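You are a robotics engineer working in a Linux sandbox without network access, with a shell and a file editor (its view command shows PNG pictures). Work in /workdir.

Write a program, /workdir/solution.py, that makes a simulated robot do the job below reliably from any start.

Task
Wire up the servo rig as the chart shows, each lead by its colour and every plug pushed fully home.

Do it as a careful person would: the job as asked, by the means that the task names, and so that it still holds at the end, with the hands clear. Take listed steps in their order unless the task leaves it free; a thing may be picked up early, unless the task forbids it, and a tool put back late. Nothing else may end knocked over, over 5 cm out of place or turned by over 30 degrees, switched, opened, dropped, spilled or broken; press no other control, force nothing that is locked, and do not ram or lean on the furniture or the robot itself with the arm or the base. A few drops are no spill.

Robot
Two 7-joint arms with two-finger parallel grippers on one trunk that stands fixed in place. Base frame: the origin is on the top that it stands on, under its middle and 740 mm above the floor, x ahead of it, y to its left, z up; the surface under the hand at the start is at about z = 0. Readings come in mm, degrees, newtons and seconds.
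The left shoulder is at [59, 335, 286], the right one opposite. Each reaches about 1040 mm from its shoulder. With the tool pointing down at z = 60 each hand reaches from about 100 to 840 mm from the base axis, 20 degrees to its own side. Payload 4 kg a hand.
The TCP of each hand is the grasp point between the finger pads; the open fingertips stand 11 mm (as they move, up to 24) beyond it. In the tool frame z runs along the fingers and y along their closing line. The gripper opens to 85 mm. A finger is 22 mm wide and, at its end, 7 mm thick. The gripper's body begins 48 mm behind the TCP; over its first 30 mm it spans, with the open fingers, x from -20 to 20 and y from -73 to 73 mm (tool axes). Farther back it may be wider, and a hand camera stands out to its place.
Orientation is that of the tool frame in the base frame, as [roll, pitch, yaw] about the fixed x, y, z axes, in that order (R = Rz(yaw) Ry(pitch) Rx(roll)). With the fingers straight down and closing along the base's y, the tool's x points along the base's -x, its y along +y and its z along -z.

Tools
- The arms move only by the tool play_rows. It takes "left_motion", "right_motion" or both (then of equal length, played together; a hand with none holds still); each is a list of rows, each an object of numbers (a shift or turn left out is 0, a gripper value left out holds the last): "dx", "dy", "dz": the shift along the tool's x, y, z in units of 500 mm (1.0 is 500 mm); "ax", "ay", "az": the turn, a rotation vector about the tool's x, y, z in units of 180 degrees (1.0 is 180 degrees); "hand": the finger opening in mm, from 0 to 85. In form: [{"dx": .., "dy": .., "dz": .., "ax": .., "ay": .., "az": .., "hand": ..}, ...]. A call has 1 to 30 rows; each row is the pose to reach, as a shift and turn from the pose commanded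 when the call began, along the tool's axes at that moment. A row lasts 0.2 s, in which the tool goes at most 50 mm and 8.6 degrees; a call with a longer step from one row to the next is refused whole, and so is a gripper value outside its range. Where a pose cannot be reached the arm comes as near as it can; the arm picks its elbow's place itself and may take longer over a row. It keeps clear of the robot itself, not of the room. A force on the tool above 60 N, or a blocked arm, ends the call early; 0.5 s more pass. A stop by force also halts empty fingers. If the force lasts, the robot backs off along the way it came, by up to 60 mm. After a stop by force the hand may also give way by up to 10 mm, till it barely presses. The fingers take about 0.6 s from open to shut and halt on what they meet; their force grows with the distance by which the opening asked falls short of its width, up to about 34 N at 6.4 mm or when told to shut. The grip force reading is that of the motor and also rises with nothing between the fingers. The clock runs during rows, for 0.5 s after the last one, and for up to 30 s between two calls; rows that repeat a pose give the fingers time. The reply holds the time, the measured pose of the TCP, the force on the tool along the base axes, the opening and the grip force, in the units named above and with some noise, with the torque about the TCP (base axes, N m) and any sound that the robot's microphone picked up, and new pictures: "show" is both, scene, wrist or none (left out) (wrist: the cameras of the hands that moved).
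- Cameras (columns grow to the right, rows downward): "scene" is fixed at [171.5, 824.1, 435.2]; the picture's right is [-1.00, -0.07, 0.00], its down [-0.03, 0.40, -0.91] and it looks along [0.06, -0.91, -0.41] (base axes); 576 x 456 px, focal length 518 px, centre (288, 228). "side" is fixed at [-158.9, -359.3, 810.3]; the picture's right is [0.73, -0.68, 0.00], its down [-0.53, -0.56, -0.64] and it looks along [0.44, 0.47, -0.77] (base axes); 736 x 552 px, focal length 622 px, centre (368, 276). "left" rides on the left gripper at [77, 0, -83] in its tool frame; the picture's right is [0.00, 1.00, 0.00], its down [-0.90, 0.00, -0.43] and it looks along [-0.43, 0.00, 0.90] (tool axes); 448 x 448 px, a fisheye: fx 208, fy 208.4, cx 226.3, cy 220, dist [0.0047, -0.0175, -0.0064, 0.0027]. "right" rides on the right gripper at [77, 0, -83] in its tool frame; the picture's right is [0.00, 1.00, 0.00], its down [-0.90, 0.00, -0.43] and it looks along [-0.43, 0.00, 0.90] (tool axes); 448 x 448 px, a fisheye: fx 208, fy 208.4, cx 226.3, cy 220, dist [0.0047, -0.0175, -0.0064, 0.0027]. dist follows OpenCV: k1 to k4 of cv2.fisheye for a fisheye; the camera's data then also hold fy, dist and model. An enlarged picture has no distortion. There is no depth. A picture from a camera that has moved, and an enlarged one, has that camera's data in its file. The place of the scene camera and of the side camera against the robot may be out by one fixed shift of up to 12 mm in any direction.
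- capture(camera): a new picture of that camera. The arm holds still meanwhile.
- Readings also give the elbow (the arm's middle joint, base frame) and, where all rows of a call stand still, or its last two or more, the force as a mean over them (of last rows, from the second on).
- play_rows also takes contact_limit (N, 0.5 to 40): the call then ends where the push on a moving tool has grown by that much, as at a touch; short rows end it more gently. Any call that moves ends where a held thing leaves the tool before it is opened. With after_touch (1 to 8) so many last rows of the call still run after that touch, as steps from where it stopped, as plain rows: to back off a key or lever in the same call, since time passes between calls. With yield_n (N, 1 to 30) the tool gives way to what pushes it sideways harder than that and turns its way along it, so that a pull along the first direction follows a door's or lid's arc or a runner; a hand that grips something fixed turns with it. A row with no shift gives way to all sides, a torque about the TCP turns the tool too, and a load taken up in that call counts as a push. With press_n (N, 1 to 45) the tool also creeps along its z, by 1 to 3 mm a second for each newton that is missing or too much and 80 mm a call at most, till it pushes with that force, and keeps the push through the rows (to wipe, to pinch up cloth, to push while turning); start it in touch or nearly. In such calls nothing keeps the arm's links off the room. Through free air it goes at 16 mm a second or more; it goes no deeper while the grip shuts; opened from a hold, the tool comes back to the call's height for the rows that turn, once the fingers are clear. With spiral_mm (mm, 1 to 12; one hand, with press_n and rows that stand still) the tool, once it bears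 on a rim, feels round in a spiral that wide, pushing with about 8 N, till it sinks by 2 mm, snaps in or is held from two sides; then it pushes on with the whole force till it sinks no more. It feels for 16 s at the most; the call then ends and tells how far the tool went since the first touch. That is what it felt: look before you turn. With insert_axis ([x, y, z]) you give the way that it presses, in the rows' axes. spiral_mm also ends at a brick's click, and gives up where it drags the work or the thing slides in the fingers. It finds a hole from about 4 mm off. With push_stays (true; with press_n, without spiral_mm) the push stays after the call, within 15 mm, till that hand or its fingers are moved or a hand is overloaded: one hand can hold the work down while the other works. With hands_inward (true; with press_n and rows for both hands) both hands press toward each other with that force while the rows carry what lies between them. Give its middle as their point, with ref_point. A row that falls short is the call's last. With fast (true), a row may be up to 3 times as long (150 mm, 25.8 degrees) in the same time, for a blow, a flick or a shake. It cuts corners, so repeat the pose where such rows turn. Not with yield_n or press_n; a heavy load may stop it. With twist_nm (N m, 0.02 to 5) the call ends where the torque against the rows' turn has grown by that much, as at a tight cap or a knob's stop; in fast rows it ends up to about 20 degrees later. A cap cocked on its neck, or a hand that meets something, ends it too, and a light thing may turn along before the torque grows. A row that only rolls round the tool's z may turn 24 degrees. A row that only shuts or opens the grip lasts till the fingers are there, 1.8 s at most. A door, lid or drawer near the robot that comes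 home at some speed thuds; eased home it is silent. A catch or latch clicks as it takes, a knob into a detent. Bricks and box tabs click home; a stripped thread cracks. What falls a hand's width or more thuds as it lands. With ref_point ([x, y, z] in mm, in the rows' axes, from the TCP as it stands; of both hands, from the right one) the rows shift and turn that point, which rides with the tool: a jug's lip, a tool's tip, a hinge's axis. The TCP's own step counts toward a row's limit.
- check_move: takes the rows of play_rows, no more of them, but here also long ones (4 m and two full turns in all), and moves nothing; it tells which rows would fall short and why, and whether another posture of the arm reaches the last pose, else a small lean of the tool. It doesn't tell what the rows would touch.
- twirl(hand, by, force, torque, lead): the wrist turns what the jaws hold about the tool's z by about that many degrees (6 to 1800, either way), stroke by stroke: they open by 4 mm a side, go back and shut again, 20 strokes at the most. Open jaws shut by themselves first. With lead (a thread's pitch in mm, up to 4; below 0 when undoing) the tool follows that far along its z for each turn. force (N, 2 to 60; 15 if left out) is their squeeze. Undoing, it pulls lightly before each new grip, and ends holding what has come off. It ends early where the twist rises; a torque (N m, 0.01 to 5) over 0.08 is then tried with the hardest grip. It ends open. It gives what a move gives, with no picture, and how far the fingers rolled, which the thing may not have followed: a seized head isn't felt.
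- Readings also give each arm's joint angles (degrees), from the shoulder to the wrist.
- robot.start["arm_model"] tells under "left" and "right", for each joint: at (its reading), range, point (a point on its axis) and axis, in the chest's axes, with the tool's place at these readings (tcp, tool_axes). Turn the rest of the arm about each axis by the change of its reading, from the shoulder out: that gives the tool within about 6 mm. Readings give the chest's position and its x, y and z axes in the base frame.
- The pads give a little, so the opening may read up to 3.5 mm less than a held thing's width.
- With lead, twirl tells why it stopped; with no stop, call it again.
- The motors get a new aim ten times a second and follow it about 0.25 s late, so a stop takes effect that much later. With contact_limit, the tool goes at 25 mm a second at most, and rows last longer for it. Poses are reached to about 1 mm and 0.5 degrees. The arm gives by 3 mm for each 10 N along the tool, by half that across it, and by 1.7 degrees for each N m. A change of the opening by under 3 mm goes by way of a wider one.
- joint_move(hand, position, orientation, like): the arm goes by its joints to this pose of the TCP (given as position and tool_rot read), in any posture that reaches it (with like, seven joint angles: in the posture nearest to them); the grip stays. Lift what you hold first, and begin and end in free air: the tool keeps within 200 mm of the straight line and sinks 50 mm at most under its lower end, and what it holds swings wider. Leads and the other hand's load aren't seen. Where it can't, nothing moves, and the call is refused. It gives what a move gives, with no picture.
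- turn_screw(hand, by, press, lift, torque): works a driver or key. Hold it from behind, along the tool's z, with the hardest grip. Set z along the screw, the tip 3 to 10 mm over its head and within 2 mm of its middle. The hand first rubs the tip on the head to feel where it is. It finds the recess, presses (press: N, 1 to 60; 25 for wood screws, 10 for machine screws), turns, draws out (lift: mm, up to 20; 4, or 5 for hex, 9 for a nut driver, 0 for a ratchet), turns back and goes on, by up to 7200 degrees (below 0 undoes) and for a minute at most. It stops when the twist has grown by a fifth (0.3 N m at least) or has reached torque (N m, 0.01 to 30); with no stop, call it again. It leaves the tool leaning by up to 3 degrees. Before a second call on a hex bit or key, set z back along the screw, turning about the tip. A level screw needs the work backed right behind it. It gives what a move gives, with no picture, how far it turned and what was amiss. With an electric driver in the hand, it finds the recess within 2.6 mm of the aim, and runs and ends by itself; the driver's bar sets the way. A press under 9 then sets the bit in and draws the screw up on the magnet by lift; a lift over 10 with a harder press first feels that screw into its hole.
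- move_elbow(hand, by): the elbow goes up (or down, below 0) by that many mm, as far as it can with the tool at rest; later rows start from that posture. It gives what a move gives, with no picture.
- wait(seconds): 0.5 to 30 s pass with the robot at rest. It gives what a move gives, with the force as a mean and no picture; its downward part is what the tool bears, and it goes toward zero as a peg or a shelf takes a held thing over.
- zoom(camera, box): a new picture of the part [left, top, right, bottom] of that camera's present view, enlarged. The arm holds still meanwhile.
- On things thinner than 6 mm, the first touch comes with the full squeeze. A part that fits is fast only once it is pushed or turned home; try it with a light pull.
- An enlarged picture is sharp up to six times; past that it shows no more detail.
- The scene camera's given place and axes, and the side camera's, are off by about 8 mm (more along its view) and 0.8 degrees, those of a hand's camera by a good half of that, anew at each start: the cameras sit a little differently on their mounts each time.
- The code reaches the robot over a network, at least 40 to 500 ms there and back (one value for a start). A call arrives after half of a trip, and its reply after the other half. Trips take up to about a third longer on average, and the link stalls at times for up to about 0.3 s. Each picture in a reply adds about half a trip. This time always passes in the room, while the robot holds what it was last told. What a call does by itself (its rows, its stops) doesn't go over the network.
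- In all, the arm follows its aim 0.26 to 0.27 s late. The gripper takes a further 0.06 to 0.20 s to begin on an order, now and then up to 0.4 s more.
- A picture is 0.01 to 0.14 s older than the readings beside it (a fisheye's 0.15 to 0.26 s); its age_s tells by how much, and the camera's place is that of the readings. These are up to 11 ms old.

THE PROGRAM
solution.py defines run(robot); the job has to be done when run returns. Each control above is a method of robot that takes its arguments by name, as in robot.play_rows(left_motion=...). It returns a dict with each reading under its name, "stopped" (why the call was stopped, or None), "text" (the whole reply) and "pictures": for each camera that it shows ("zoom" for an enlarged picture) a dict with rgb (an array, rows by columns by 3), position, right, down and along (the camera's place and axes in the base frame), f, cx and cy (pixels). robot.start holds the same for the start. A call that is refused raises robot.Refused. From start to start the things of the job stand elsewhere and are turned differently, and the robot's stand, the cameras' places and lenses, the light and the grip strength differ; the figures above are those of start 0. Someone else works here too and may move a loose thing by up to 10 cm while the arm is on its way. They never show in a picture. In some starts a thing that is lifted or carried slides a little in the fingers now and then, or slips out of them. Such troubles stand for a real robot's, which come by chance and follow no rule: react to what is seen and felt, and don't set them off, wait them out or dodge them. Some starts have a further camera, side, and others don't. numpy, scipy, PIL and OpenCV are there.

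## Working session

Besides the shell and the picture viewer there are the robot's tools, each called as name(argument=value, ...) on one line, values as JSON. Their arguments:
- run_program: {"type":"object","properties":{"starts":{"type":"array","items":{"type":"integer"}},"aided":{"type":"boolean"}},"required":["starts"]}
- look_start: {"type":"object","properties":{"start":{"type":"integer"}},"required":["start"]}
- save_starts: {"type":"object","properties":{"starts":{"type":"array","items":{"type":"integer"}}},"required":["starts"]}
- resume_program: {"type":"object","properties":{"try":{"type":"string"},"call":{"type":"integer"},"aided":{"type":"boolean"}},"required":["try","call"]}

Start 0 reads:
clock: 0.0
left_position: [416.7, 194.1, 343.4]
left_tool_rot: [-180.0, 0.0, -180.0]
left_ft_force: [0.6, -0.1, 0.6]
left_ft_torque: [-0.02, 0.01, -0.01]
left_opening: 84.9
left_grip_force: 0.1
left_joint angles: [-10.0, 13.1, -39.0, 88.0, 8.3, 81.8, 150.6]
left_elbow: [149.9, 354.8, 696.1]
right_position: [364.3, -93.4, 355.7]
right_tool_rot: [180.0, 0.0, -180.0]
right_ft_force: [0.5, 0.6, -0.2]
right_ft_torque: [0.01, 0.01, 0.01]
right_opening: 85.1
right_grip_force: 0.0
right_joint angles: [25.2, 10.7, -15.4, 86.0, 2.8, 83.7, 139.4]
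right_elbow: [132.0, -302.6, 701.6]
chest position: [0.0, -0.1, 285.8]
chest axes: [[1.0, 0.0004, 0.0], [-0.0004, 1.0, 0.0], [0.0, 0.0, 1.0]]
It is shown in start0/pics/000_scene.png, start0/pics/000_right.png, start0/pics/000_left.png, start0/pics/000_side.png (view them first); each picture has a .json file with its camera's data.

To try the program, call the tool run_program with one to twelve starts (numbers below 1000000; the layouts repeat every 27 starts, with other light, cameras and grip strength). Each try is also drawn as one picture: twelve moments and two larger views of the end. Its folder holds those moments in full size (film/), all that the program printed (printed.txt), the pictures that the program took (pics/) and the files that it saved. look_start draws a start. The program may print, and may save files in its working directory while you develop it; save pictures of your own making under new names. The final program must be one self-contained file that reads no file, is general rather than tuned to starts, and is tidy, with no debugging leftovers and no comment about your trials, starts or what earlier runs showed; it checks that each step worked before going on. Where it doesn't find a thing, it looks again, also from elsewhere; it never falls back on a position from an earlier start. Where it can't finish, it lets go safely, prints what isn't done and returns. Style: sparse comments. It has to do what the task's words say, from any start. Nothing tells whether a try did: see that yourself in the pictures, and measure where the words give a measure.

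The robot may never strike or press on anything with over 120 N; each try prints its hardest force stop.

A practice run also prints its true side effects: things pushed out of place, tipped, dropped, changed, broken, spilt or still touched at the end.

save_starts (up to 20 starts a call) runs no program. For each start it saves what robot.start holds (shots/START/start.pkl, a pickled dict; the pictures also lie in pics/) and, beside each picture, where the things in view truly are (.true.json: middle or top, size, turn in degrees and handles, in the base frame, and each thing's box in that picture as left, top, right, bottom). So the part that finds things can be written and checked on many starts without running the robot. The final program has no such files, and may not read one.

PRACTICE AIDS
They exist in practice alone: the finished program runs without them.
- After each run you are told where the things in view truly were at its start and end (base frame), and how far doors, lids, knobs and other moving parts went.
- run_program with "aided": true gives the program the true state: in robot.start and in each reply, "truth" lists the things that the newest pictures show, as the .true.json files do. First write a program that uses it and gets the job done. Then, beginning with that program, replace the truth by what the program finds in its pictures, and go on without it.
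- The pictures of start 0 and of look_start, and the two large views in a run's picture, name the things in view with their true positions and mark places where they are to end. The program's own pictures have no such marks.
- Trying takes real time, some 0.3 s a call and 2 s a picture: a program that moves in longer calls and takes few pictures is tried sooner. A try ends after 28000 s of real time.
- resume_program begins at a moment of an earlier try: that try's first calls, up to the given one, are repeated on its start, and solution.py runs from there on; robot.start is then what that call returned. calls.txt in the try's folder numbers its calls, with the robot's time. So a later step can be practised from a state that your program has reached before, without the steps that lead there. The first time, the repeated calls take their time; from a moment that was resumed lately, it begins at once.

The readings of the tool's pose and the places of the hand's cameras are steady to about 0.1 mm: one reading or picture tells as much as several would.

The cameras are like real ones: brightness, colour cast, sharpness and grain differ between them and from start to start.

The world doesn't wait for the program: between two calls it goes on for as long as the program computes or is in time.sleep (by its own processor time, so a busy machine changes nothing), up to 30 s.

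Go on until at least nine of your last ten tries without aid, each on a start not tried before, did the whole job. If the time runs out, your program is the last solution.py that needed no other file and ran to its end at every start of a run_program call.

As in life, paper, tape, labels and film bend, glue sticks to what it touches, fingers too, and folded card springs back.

```bash
cd /workdir; ls -laR . | head -60; cat start0/pics/*.json | head -150; nproc; free -g
```

```text
.:
total 16
drwxr-xr-x  4 agent agent 4096 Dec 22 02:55 .
drwxr-xr-x 22 root  root  4096 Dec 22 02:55 ..
drwxr-xr-x  2 agent agent 4096 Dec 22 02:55 pics
drwxr-xr-x  3 agent agent 4096 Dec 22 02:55 start0

./pics:
total 8
drwxr-xr-x 2 agent agent 4096 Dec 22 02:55 .
drwxr-xr-x 4 agent agent 4096 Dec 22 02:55 ..

./start0:
total 12
drwxr-xr-x 3 agent agent 4096 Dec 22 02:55 .
drwxr-xr-x 4 agent agent 4096 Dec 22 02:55 ..
drwxr-xr-x 2 agent agent 4096 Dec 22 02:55 pics

./start0/pics:
total 1480
drwxr-xr-x 2 agent agent   4096 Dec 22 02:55 .
drwxr-xr-x 3 agent agent   4096 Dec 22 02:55 ..
-rw-r--r-- 1 agent agent    269 Jan  1  1970 000_left.json
-rw-r--r-- 1 agent agent 277855 Jan  1  1970 000_left.png
-rw-r--r-- 1 agent agent    271 Jan  1  1970 000_right.json
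-rw-r--r-- 1 agent agent 270178 Jan  1  1970 000_right.png
-rw-r--r-- 1 agent agent    193 Jan  1  1970 000_scene.json
-rw-r--r-- 1 agent agent 365212 Jan  1  1970 000_scene.png
-rw-r--r-- 1 agent agent    196 Jan  1  1970 000_side.json
-rw-r--r-- 1 agent agent 572458 Jan  1  1970 000_side.png
{"position": [339.7, 193.0, 426.3], "right": [-0.0003, 1.0, -0.0003], "down": [0.903, 0.0004, 0.4298], "along": [0.4298, -0.0002, -0.903], "f": 208.0, "cx": 226.3, "cy": 220.0, "fy": 208.4, "dist": [0.0047, -0.0175, -0.0064, 0.0027], "model": "fisheye", "age_s": 0.181}{"position": [288.0, -93.1, 438.9], "right": [-0.0001, 1.0, -0.0006], "down": [0.9029, 0.0003, 0.4297], "along": [0.4297, -0.0005, -0.9029], "f": 208.0, "cx": 226.3, "cy": 220.0, "fy": 208.4, "dist": [0.0047, -0.0175, -0.0064, 0.0027], "model": "fisheye", "age_s": 0.172}{"position": [171.5, 824.1, 435.2], "right": [-0.9978, -0.0666, 0.0], "down": [-0.027, 0.4048, -0.914], "along": [0.0608, -0.912, -0.4057], "f": 517.8, "cx": 288.0, "cy": 228.0, "age_s": 0.099}{"position": [-158.9, -359.3, 810.3], "right": [0.7308, -0.6826, 0.0], "down": [-0.5256, -0.5628, -0.638], "along": [0.4355, 0.4662, -0.7701], "f": 622.3, "cx": 368.0, "cy": 276.0, "age_s": 0.041}2
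               total        used        free      shared  buff/cache   available
Mem:               3           0           3           0           0           3
Swap:              0           0           0
```

View /workdir/start0/pics/000_scene.png

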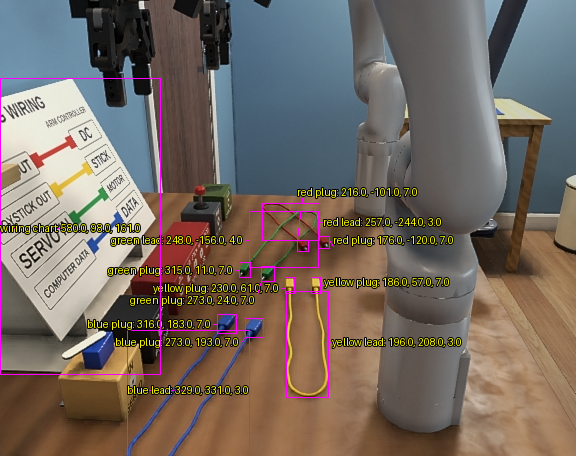

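View /workdir/start0/pics/000_right.png

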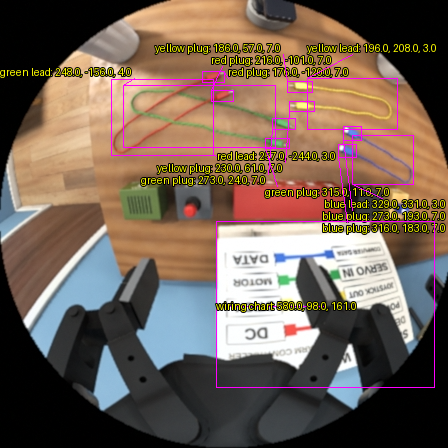

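View /workdir/start0/pics/000_left.png

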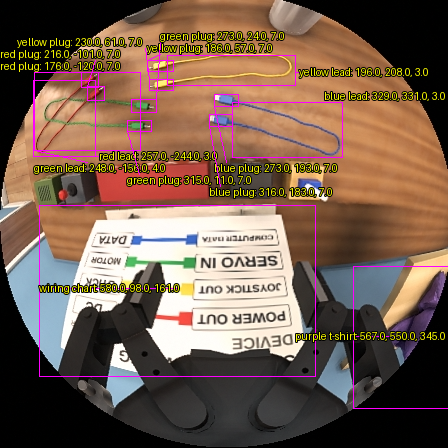

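View /workdir/start0/pics/000_side.png

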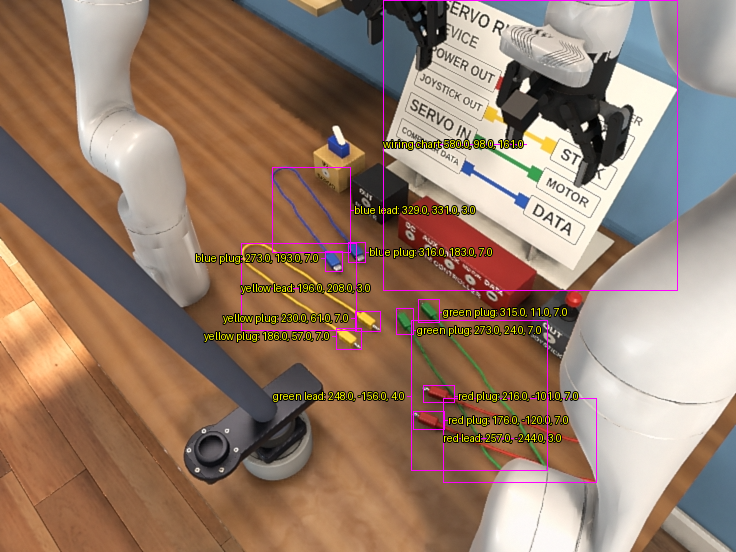

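save_starts(starts=[0,1,2,3,4,5,6,7,8,9,10,11,12,13,14,15,16,17,18,19])

```text
shots/0: start.pkl, pics/000_scene.true.json, pics/000_right.true.json, pics/000_left.true.json, pics/000_side.true.json
shots/1: start.pkl, pics/000_scene.true.json, pics/000_right.true.json, pics/000_left.true.json, pics/000_side.true.json
shots/2: start.pkl, pics/000_scene.true.json, pics/000_right.true.json, pics/000_left.true.json, pics/000_side.true.json
shots/3: start.pkl, pics/000_scene.true.json, pics/000_right.true.json, pics/000_left.true.json, pics/000_side.true.json
shots/4: start.pkl, pics/000_scene.true.json, pics/000_right.true.json, pics/000_left.true.json, pics/000_side.true.json
shots/5: start.pkl, pics/000_scene.true.json, pics/000_right.true.json, pics/000_left.true.json, pics/000_side.true.json
shots/6: start.pkl, pics/000_scene.true.json, pics/000_right.true.json, pics/000_left.true.json, pics/000_side.true.json
shots/7: start.pkl, pics/000_scene.true.json, pics/000_right.true.json, pics/000_left.true.json, pics/000_side.true.json
shots/8: start.pkl, pics/000_scene.true.json, pics/000_right.true.json, pics/000_left.true.json, pics/000_side.true.json
shots/9: start.pkl, pics/000_scene.true.json, pics/000_right.true.json, pics/000_left.true.json, pics/000_side.true.json
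shots/10: start.pkl, pics/000_scene.true.json, pics/000_right.true.json, pics/000_left.true.json, pics/000_side.true.json
shots/11: start.pkl, pics/000_scene.true.json, pics/000_right.true.json, pics/000_left.true.json, pics/000_side.true.json
shots/12: start.pkl, pics/000_scene.true.json, pics/000_right.true.json, pics/000_left.true.json, pics/000_side.true.json
shots/13: start.pkl, pics/000_scene.true.json, pics/000_right.true.json, pics/000_left.true.json, pics/000_side.true.json
shots/14: start.pkl, pics/000_scene.true.json, pics/000_right.true.json, pics/000_left.true.json, pics/000_side.true.json
shots/15: start.pkl, pics/000_scene.true.json, pics/000_right.true.json, pics/000_left.true.json, pics/000_side.true.json
shots/16: start.pkl, pics/000_scene.true.json, pics/000_right.true.json, pics/000_left.true.json, pics/000_side.true.json
shots/17: start.pkl, pics/000_scene.true.json, pics/000_right.true.json, pics/000_left.true.json, pics/000_side.true.json
shots/18: start.pkl, pics/000_scene.true.json, pics/000_right.true.json, pics/000_left.true.json, pics/000_side.true.json
shots/19: start.pkl, pics/000_scene.true.json, pics/000_right.true.json, pics/000_left.true.json, pics/000_side.true.json
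```

```bash
cd /workdir; ls -R shots | head -40; cat shots/0/*.true.json shots/0/pics/*.true.json 2>/dev/null| head -100; python3 -c "
import sys,numpy,scipy,cv2,PIL;print(sys.version,numpy.__version__,scipy.__version__,cv2.__version__,PIL.__version__)"; pip list 2>/dev/null; fc-list | head -30
```

```text
shots:
0
1
10
11
12
13
14
15
16
17
18
19
2
3
4
5
6
7
8
9

shots/0:
pics
start.pkl

shots/0/pics:
000_left.json
000_left.png
000_left.true.json
000_right.json
000_right.png
000_right.true.json
000_scene.json
000_scene.png
000_scene.true.json
000_side.json
000_side.png
000_side.true.json

{"time_s": 0.0, "things": [{"name": "red lead", "centre": [257.0, -244.0, 3.0], "corners": [[183.0, -140.0, 8.0], [292.0, -348.0, 2.0], [322.0, -335.0, 2.0], [225.0, -120.0, 7.0]], "top_z": 8.0, "box": [33, 80, 95, 156]}, {"name": "red plug", "centre": [176.0, -120.0, 7.0], "size": [14.0, 14.0, 46.0], "yaw": 20.0, "tilt": 89, "foot_top_z": [0.0, 15.0], "box": [81, 72, 98, 87]}, {"name": "red plug", "centre": [216.0, -101.0, 7.0], "size": [14.0, 14.0, 46.0], "yaw": 23.0, "tilt": 90, "foot_top_z": [0.0, 14.0], "box": [87, 86, 104, 100]}, {"name": "yellow lead", "centre": [196.0, 208.0, 3.0], "corners": [[177.0, 321.0, 2.0], [185.0, 81.0, 7.0], [228.0, 84.0, 7.0], [206.0, 318.0, 2.0]], "top_z": 7.0, "box": [167, 55, 295, 85]}, {"name": "yellow plug", "centre": [186.0, 57.0, 7.0], "size": [14.0, 14.0, 51.0], "yaw": -175.0, "tilt": 90, "foot_top_z": [0.0, 14.0], "box": [147, 60, 173, 71]}, {"name": "yellow plug", "centre": [230.0, 61.0, 7.0], "size": [14.0, 14.0, 51.0], "yaw": -175.0, "tilt": 90, "foot_top_z": [0.0, 14.0], "box": [149, 79, 173, 90]}, {"name": "green lead", "centre": [248.0, -156.0, 4.0], "corners": [[193.0, -280.0, 2.0], [229.0, -293.0, 5.0], [311.0, -12.0, 7.0], [266.0, 1.0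, 7.0]], "top_z": 7.0, "box": [34, 72, 140, 150]}, {"name": "green plug", "centre": [273.0, 24.0, 7.0], "size": [14.0, 14.0, 51.0], "yaw": -17.0, "tilt": 90, "foot_top_z": [0.0, 14.0], "box": [131, 99, 156, 112]}, {"name": "green plug", "centre": [315.0, 11.0, 7.0], "size": [14.0, 14.0, 51.0], "yaw": -10.0, "tilt": 90, "foot_top_z": [0.0, 14.0], "box": [127, 120, 151, 131]}, {"name": "blue lead", "centre": [329.0, 331.0, 3.0], "corners": [[278.0, 214.0, 7.0], [321.0, 203.0, 7.0], [371.0, 437.0, 2.0], [337.0, 442.0, 2.0]], "top_z": 7.0, "box": [232, 102, 342, 157]}, {"name": "blue plug", "centre": [273.0, 193.0, 7.0], "size": [18.0, 14.0, 46.0], "yaw": 166.0, "tilt": 90, "foot_top_z": [0.0, 14.0], "box": [214, 94, 238, 106]}, {"name": "blue plug", "centre": [316.0, 183.0, 7.0], "size": [18.0, 14.0, 46.0], "yaw": 166.0, "tilt": 90, "foot_top_z": [0.0, 14.0], "box": [209, 114, 232, 126]}, {"name": "wiring chart", "centre": [580.0, 98.0, 161.0], "size": [420.0, 155.0, 322.0], "yaw": -88.0, "tilt": 0, "foot_top_z": [0.0, 322.0], "box": [39, 205, 315, 376]}, {"name": "purple t-shirt", "centre": [567.0, 550.0, 345.0], "corners": [[480.0, 488.0, 325.0], [652.0, 474.0, 312.0], [624.0, 638.0, 319.0], [517.0, 647.0, 322.0]], "top_z": 426.0, "box": [353, 266, 452, 408]}]}{"time_s": 0.0, "things": [{"name": "red lead", "centre": [257.0, -244.0, 3.0], "corners": [[183.0, -140.0, 8.0], [292.0, -348.0, 2.0], [322.0, -335.0, 2.0], [225.0, -120.0, 7.0]], "top_z": 8.0, "box": [111, 79, 213, 155]}, {"name": "red plug", "centre": [176.0, -120.0, 7.0], "size": [14.0, 14.0, 46.0], "yaw": 20.0, "tilt": 89, "foot_top_z": [0.0, 15.0], "box": [202, 71, 224, 82]}, {"name": "red plug", "centre": [216.0, -101.0, 7.0], "size": [14.0, 14.0, 46.0], "yaw": 23.0, "tilt": 90, "foot_top_z": [0.0, 14.0], "box":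 [211, 90, 233, 101]}, {"name": "yellow lead", "centre": [196.0, 208.0, 3.0], "corners": [[177.0, 321.0, 2.0], [185.0, 81.0, 7.0], [228.0, 84.0, 7.0], [206.0, 318.0, 2.0]], "top_z": 7.0, "box": [307, 78, 397, 129]}, {"name": "yellow plug", "centre": [186.0, 57.0, 7.0], "size": [14.0, 14.0, 51.0], "yaw": -175.0, "tilt": 90, "foot_top_z": [0.0, 14.0], "box": [287, 81, 312, 92]}, {"name": "yellow plug", "centre": [230.0, 61.0, 7.0], "size": [14.0, 14.0, 51.0], "yaw": -175.0, "tilt": 90, "foot_top_z": [0.0, 14.0], "box": [289, 101, 314, 111]}, {"name": "green lead", "centre": [248.0, -156.0, 4.0], "corners": [[193.0, -280.0, 2.0], [229.0, -293.0, 5.0], [311.0, -12.0, 7.0], [266.0, 1.0, 7.0]], "top_z": 7.0, "box": [123, 85, 275, 147]}, {"name": "green plug", "centre": [273.0, 24.0, 7.0], "size": [14.0, 14.0, 51.0], "yaw": -17.0, "tilt": 90, "foot_top_z": [0.0, 14.0], "box": [272, 118, 295, 129]}, {"name": "green plug", "centre": [315.0, 11.0, 7.0], "size": [14.0, 14.0, 51.0], "yaw": -10.0, "tilt": 90, "foot_top_z": [0.0, 14.0], "box": [265, 138, 289, 148]}, {"name": "blue lead", "centre": [329.0, 331.0, 3.0], "corners": [[278.0, 214.0, 7.0], [321.0, 203.0, 7.0], [371.0, 437.0, 2.0], [337.0, 442.0, 2.0]], "top_z": 7.0, "box": [352, 135, 413, 184]}, {"name": "blue plug", "centre": [273.0, 193.0, 7.0], "size": [18.0, 14.0, 46.0], "yaw": 166.0, "tilt": 90, "foot_top_z": [0.0, 14.0], "box": [343, 126, 361, 140]}, {"name": "blue plug", "centre": [316.0, 183.0, 7.0], "size": [18.0, 14.0, 46.0], "yaw": 166.0, "tilt": 90, "foot_top_z": [0.0, 14.0], "box": [338, 144, 356, 157]}, {"name": "wiring chart", "centre": [580.0, 98.0, 161.0], "size": [420.0, 155.0, 322.0], "yaw": -88.0, "tilt": 0, "foot_top_z": [0.0, 322.0], "box": [216, 221, 434, 387]}, {"name": "purple t-shirt", "centre": [567.0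, 550.0, 345.0], "corners": [[480.0, 488.0, 325.0], [652.0, 474.0, 312.0], [624.0, 638.0, 319.0], [517.0, 647.0, 322.0]], "top_z": 426.0}]}{"time_s": 0.0, "things": [{"name": "red lead", "centre": [257.0, -244.0, 3.0], "corners": [[183.0, -140.0, 8.0], [292.0, -348.0, 2.0], [322.0, -335.0, 2.0], [225.0, -120.0, 7.0]], "top_z": 8.0, "box": [262, 203, 319, 240]}, {"name": "red plug", "centre": [176.0, -120.0, 7.0], "size": [14.0, 14.0, 46.0], "yaw": 20.0, "tilt": 89, "foot_top_z": [0.0, 15.0], "box": [318, 236, 329, 248]}, {"name": "red plug", "centre": [216.0, -101.0, 7.0], "size": [14.0, 14.0, 46.0], "yaw": 23.0, "tilt": 90, "foot_top_z": [0.0, 14.0], "box": [297, 240, 308, 251]}, {"name": "yellow lead", "centre": [196.0, 208.0, 3.0], "corners": [[177.0, 321.0, 2.0], [185.0, 81.0, 7.0], [228.0, 84.0, 7.0], [206.0, 318.0, 2.0]], "top_z": 7.0, "box": [286, 291, 328, 397]}, {"name": "yellow plug", "centre": [186.0, 57.0, 7.0], "size": [14.0, 14.0, 51.0], "yaw": -175.0, "tilt": 90, "foot_top_z": [0.0, 14.0], "box": [311, 277, 320, 293]}, {"name": "yellow plug", "centre": [230.0, 61.0, 7.0], "size": [14.0, 14.0, 51.0], "yaw": -175.0, "tilt": 90, "foot_top_z": [0.0, 14.0], "box": [285, 277, 294, 293]}, {"name": "green lead", "centre": [248.0, -156.0, 4.0], "corners": [[193.0, -280.0, 2.0], [229.0, -293.0, 5.0], [311.0, -12.0, 7.0], [266.0, 1.0, 7.0]], "top_z": 7.0, "box": [249, 211, 318, 267]}, {"name": "green plug", "centre": [273.0, 24.0, 7.0], "size": [14.0, 14.0, 51.0], "yaw": -17.0, "tilt": 90, "foot_top_z": [0.0, 14.0], "box": [261, 266, 274, 281]}, {"name": "green plug", "centre": [315.0, 11.0, 7.0], "size": [14.0, 14.0, 51.0], "yaw": -10.0, "tilt": 90, "foot_top_z": [0.0, 14.0], "box": [239, 262, 250, 277]}, {"name": "blue lead", "centre": [329.0, 331.0, 3.0], "corners":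 [[278.0, 214.0, 7.0], [321.0, 203.0, 7.0], [371.0, 437.0, 2.0], [337.0, 442.0, 2.0]], "top_z": 7.0, "box": [127, 330, 249, 456]}, {"name": "blue plug", "centre": [273.0, 193.0, 7.0], "size": [18.0, 14.0, 46.0], "yaw": 166.0, "tilt": 90, "foot_top_z": [0.0, 14.0], "box": [245, 318, 263, 337]}, {"name": "blue plug", "centre": [316.0, 183.0, 7.0], "size": [18.0, 14.0, 46.0], "yaw": 166.0, "tilt": 90, "foot_top_z": [0.0, 14.0], "box": [217, 314, 236, 333]}, {"name": "wiring chart", "centre": [580.0, 98.0, 161.0], "size": [420.0, 155.0, 322.0], "yaw": -88.0, "tilt": 0, "foot_top_z": [0.0, 322.0], "box": [0, 78, 160, 374]}, {"name": "purple t-shirt", "centre": [567.0, 550.0, 345.0], "corners": [[480.0, 488.0, 325.0], [652.0, 474.0, 312.0], [624.0, 638.0, 319.0], [517.0, 647.0, 322.0]], "top_z": 426.0}]}{"time_s": 0.0, "things": [{"name": "red lead", "centre": [257.0, -244.0, 3.0], "corners": [[183.0, -140.0, 8.0], [292.0, -348.0, 2.0], [322.0, -335.0, 2.0], [225.0, -120.0, 7.0]], "top_z": 8.0, "box": [443, 398, 596, 482]}, {"name": "red plug", "centre": [176.0, -120.0, 7.0], "size": [14.0, 14.0, 46.0], "yaw": 20.0, "tilt": 89, "foot_top_z": [0.0, 15.0], "box": [413, 411, 444, 429]}, {"name": "red plug", "centre": [216.0, -101.0, 7.0], "size": [14.0, 14.0, 46.0], "yaw": 23.0, "tilt": 90, "foot_top_z": [0.0, 14.0], "box": [423, 385, 454, 402]}, {"name": "yellow lead", "centre": [196.0, 208.0, 3.0], "corners": [[177.0, 321.0, 2.0], [185.0, 81.0, 7.0], [228.0, 84.0, 7.0], [206.0, 318.0, 2.0]], "top_z": 7.0, "box": [241, 243, 356, 330]}, {"name": "yellow plug", "centre": [186.0, 57.0, 7.0], "size": [14.0, 14.0, 51.0], "yaw": -175.0, "tilt": 90, "foot_top_z": [0.0, 14.0], "box": [336, 328, 361, 349]}, {"name": "yellow plug", "centre": [230.0, 61.0, 7.0], "size": [14.0, 14.0, 51.0],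 "yaw": -175.0, "tilt": 90, "foot_top_z": [0.0, 14.0], "box": [355, 311, 380, 331]}, {"name": "green lead", "centre": [248.0, -156.0, 4.0], "corners": [[193.0, -280.0, 2.0], [229.0, -293.0, 5.0], [311.0, -12.0, 7.0], [266.0, 1.0, 7.0]], "top_z": 7.0, "box": [411, 320, 547, 470]}, {"name": "green plug", "centre": [273.0, 24.0, 7.0], "size": [14.0, 14.0, 51.0], "yaw": -17.0, "tilt": 90, "foot_top_z": [0.0, 14.0], "box": [396, 308, 413, 334]}, {"name": "green plug", "centre": [315.0, 11.0, 7.0], "size": [14.0, 14.0, 51.0], "yaw": -10.0, "tilt": 90, "foot_top_z": [0.0, 14.0], "box": [418, 299, 439, 322]}, {"name": "blue lead", "centre": [329.0, 331.0, 3.0], "corners": [[278.0, 214.0, 7.0], [321.0, 203.0, 7.0], [371.0, 437.0, 2.0], [337.0, 442.0, 2.0]], "top_z": 7.0, "box": [272, 167, 350, 252]}, {"name": "blue plug", "centre": [273.0, 193.0, 7.0], "size": [18.0, 14.0, 46.0], "yaw": 166.0, "tilt": 90, "foot_top_z": [0.0, 14.0], "box": [325, 251, 342, 271]}, {"name": "blue plug", "centre": [316.0, 183.0, 7.0], "size": [18.0, 14.0, 46.0], "yaw": 166.0, "tilt": 90, "foot_top_z": [0.0, 14.0], "box": [348, 242, 365, 262]}, {"name": "wiring chart", "centre": [580.0, 98.0, 161.0], "size": [420.0, 155.0, 322.0], "yaw": -88.0, "tilt": 0, "foot_top_z": [0.0, 322.0], "box": [383, 0, 677, 290]}, {"name": "purple t-shirt", "centre": [567.0, 550.0, 345.0], "corners": [[480.0, 488.0, 325.0], [652.0, 474.0, 312.0], [624.0, 638.0, 319.0], [517.0, 647.0, 322.0]], "top_z": 426.0}]}3.13.15 (main, Aug  5 2026, 12:25:43) [GCC 15.3.0] 2.3.5 1.16.1 4.12.0 12.3.0bash: fc-list: command not found
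```

save_starts(starts=[20,21,22,23,24,25,26,27,28,29,30,31,32,33,34,35,36,37,38,39])

```text
shots/20: start.pkl, pics/000_scene.true.json, pics/000_right.true.json, pics/000_left.true.json, pics/000_side.true.json
shots/21: start.pkl, pics/000_scene.true.json, pics/000_right.true.json, pics/000_left.true.json, pics/000_side.true.json
shots/22: start.pkl, pics/000_scene.true.json, pics/000_right.true.json, pics/000_left.true.json, pics/000_side.true.json
shots/23: start.pkl, pics/000_scene.true.json, pics/000_right.true.json, pics/000_left.true.json, pics/000_side.true.json
shots/24: start.pkl, pics/000_scene.true.json, pics/000_right.true.json, pics/000_left.true.json, pics/000_side.true.json
shots/25: start.pkl, pics/000_scene.true.json, pics/000_right.true.json, pics/000_left.true.json, pics/000_side.true.json
shots/26: start.pkl, pics/000_scene.true.json, pics/000_right.true.json, pics/000_left.true.json, pics/000_side.true.json
shots/27: start.pkl, pics/000_scene.true.json, pics/000_right.true.json, pics/000_left.true.json, pics/000_side.true.json
shots/28: start.pkl, pics/000_scene.true.json, pics/000_right.true.json, pics/000_left.true.json, pics/000_side.true.json
shots/29: start.pkl, pics/000_scene.true.json, pics/000_right.true.json, pics/000_left.true.json, pics/000_side.true.json
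shots/30: start.pkl, pics/000_scene.true.json, pics/000_right.true.json, pics/000_left.true.json, pics/000_side.true.json
shots/31: start.pkl, pics/000_scene.true.json, pics/000_right.true.json, pics/000_left.true.json, pics/000_side.true.json
shots/32: start.pkl, pics/000_scene.true.json, pics/000_right.true.json, pics/000_left.true.json, pics/000_side.true.json
shots/33: start.pkl, pics/000_scene.true.json, pics/000_right.true.json, pics/000_left.true.json, pics/000_side.true.json
shots/34: start.pkl, pics/000_scene.true.json, pics/000_right.true.json, pics/000_left.true.json, pics/000_side.true.json
shots/35: start.pkl, pics/000_scene.true.json, pics/000_right.true.json, pics/000_left.true.json, pics/000_side.true.json
shots/36: start.pkl, pics/000_scene.true.json, pics/000_right.true.json, pics/000_left.true.json, pics/000_side.true.json
shots/37: start.pkl, pics/000_scene.true.json, pics/000_right.true.json, pics/000_left.true.json, pics/000_side.true.json
shots/38: start.pkl, pics/000_scene.true.json, pics/000_right.true.json, pics/000_left.true.json, pics/000_side.true.json
shots/39: start.pkl, pics/000_scene.true.json, pics/000_right.true.json, pics/000_left.true.json, pics/000_side.true.json
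```

```bash
cd /workdir; mkdir -p v; cat > mont.py <<'E'
import sys, cv2, numpy as np
def mont(files, cols, out, scale=1.0, labels=None):
    ims=[cv2.imread(f) if isinstance(f,str) else f for f in files]
    ims=[i if i is not None else np.zeros((10,10,3),np.uint8) for i in ims]
    ims=[cv2.resize(i,None,fx=scale,fy=scale,interpolation=cv2.INTER_AREA if scale<1 else cv2.INTER_CUBIC) for i in ims]
    h=max(i.shape[0] for i in ims); w=max(i.shape[1] for i in ims)
    rows=(len(ims)+cols-1)//cols
    M=np.zeros((rows*h,cols*w,3),np.uint8)
    for k,i in enumerate(ims):
        r,c=divmod(k,cols); M[r*h:r*h+i.shape[0],c*w:c*w+i.shape[1]]=i
        if labels: cv2.putText(M,str(labels[k]),(c*w+4,r*h+16),0,0.5,(0,255,255),1,cv2.LINE_AA)
    cv2.imwrite(out,M)
if __name__=='__main__':
    out=sys.argv[1]; cols=int(sys.argv[2]); sc=float(sys.argv[3]); fs=sys.argv[4:]
    mont(fs,cols,out,sc,[f[-24:] for f in fs])
E
python3 - <<'E'
import pickle
s=pickle.load(open('shots/0/start.pkl','rb'))
for k,v in s.items():
    if k=='pictures':
        for c,p in v.items(): print(c,{a:(b.shape if a=='rgb' else b) for a,b in p.items()})
    else: print(k,repr(v)[:2500])
E
python3 mont.py v/a.png 4 1 $(for i in 1 2 3 4 5 6 7 8 9 10 11 12; do echo shots/$i/pics/000_left.png; done)
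```

```text
stopped None
text 'clock: 0.0\nleft_position: [416.7, 194.1, 343.4]\nleft_tool_rot: [-180.0, 0.0, -180.0]\nleft_ft_force: [0.6, -0.1, 0.6]\nleft_ft_torque: [-0.02, 0.01, -0.01]\nleft_opening: 84.9\nleft_grip_force: 0.1\nleft_joint angles: [-10.0, 13.1, -39.0, 88.0, 8.3, 81.8, 150.6]\nleft_elbow: [149.9, 354.8, 696.1]\nright_position: [364.3, -93.4, 355.7]\nright_tool_rot: [180.0, 0.0, -180.0]\nright_ft_force: [0.5, 0.6, -0.2]\nright_ft_torque: [0.01, 0.01, 0.01]\nright_opening: 85.1\nright_grip_force: 0.0\nright_joint angles: [25.2, 10.7, -15.4, 86.0, 2.8, 83.7, 139.4]\nright_elbow: [132.0, -302.6, 701.6]\nchest position: [0.0, -0.1, 285.8]\nchest axes: [[1.0, 0.0004, 0.0], [-0.0004, 1.0, 0.0], [0.0, 0.0, 1.0]]'
clock 0.0
left_position [416.7, 194.1, 343.4]
left_tool_rot [-180.0, 0.0, -180.0]
left_ft_force [0.6, -0.1, 0.6]
left_ft_torque [-0.02, 0.01, -0.01]
left_opening 84.9
left_grip_force 0.1
left_joint angles [-10.0, 13.1, -39.0, 88.0, 8.3, 81.8, 150.6]
left_elbow [149.9, 354.8, 696.1]
right_position [364.3, -93.4, 355.7]
right_tool_rot [180.0, 0.0, -180.0]
right_ft_force [0.5, 0.6, -0.2]
right_ft_torque [0.01, 0.01, 0.01]
right_opening 85.1
right_grip_force 0.0
right_joint angles [25.2, 10.7, -15.4, 86.0, 2.8, 83.7, 139.4]
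right_elbow [132.0, -302.6, 701.6]
chest position [0.0, -0.1, 285.8]
chest axes [[1.0, 0.0004, 0.0], [-0.0004, 1.0, 0.0], [0.0, 0.0, 1.0]]
scene {'position': array([171.5, 824.1, 435.2]), 'right': array([-0.9978, -0.0666,  0.    ]), 'down': array([-0.027 ,  0.4048, -0.914 ]), 'along': array([ 0.0608, -0.912 , -0.4057]), 'f': 517.8, 'cx': 288.0, 'cy': 228.0, 'age_s': 0.099, 'rgb': (456, 576, 3)}
right {'position': array([288. , -93.1, 438.9]), 'right': array([-1.e-04,  1.e+00, -6.e-04]), 'down': array([9.029e-01, 3.000e-04, 4.297e-01]), 'along': array([ 4.297e-01, -5.000e-04, -9.029e-01]), 'f': 208.0, 'cx': 226.3, 'cy': 220.0, 'fy': 208.4, 'dist': array([ 0.0047, -0.0175, -0.0064,  0.0027]), 'model': 'fisheye', 'age_s': 0.172, 'rgb': (448, 448, 3)}
left {'position': array([339.7, 193. , 426.3]), 'right': array([-3.e-04,  1.e+00, -3.e-04]), 'down': array([9.030e-01, 4.000e-04, 4.298e-01]), 'along': array([ 4.298e-01, -2.000e-04, -9.030e-01]), 'f': 208.0, 'cx': 226.3, 'cy': 220.0, 'fy': 208.4, 'dist': array([ 0.0047, -0.0175, -0.0064,  0.0027]), 'model': 'fisheye', 'age_s': 0.181, 'rgb': (448, 448, 3)}
side {'position': array([-158.9, -359.3,  810.3]), 'right': array([ 0.7308, -0.6826,  0.    ]), 'down': array([-0.5256, -0.5628, -0.638 ]), 'along': array([ 0.4355,  0.4662, -0.7701]), 'f': 622.3, 'cx': 368.0, 'cy': 276.0, 'age_s': 0.041, 'rgb': (552, 736, 3)}
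arm_model {'left': {'at': [-10.04, 13.12, -39.01, 88.0, 8.3, 81.82, 150.55], 'range': [[-175.0, 175.0], [-126.0, 126.0], [-175.0, 175.0], [2.0, 145.0], [-175.0, 175.0], [-117.0, 117.0], [-175.0, 175.0]], 'point': [[60.0, 330.0, -128.3], [59.1, 335.3, 0.0], [105.0, 349.9, 204.9], [149.0, 352.7, 410.7], [325.7, 245.7, 382.0], [417.0, 194.1, 366.9], [416.9, 193.9, 199.5]], 'axis': [[0.0, 0.0, -1.0], [-0.1743, 0.9847, 0.0], [0.2235, 0.0396, 0.9739], [0.4682, 0.872, -0.1429], [0.8622, -0.4863, -0.1422], [0.4913, 0.871, 0.0], [0.0001, 0.0, -1.0]], 'slides': [False, False, False, False, False, False, False], 'tcp': [416.9, 193.9, 57.4], 'tool_axes': [[-1.0, -0.0004, -0.0001], [-0.0004, 1.0, 0.0], [0.0001, 0.0, -1.0]]}, 'right': {'at': [25.23, 10.72, -15.36, 86.01, 2.84, 83.66, 139.37], 'range': [[-175.0, 175.0], [-126.0, 126.0], [-175.0, 175.0], [2.0, 145.0], [-175.0, 175.0], [-117.0, 117.0], [-175.0, 175.0]], 'point': [[60.0, -330.0, -128.3], [62.3, -334.9, 0.0], [100.4, -324.0, 206.7], [131.7, -302.4, 413.8], [284.7, -162.6, 391.0], [364.5, -93.9, 379.3], [364.3, -93.8, 211.9]], 'axis': [[0.0, 0.0, 1.0], [-0.4263, 0.9046, 0.0], [-0.1682, -0.0793, -0.9826], [-0.6465, 0.7613, 0.0493], [-0.754, -0.6475, 0.1105], [-0.6515, 0.7587, 0.0], [0.0001, 0.0001, 1.0]], 'slides': [False, False, False, False, False, False, False], 'tcp': [364.3, -93.8, 69.8], 'tool_axes': [[-1.0, -0.0004, 0.0001], [-0.0004, 1.0, -0.0001], [-0.0001, -0.0001, -1.0]]}}
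```

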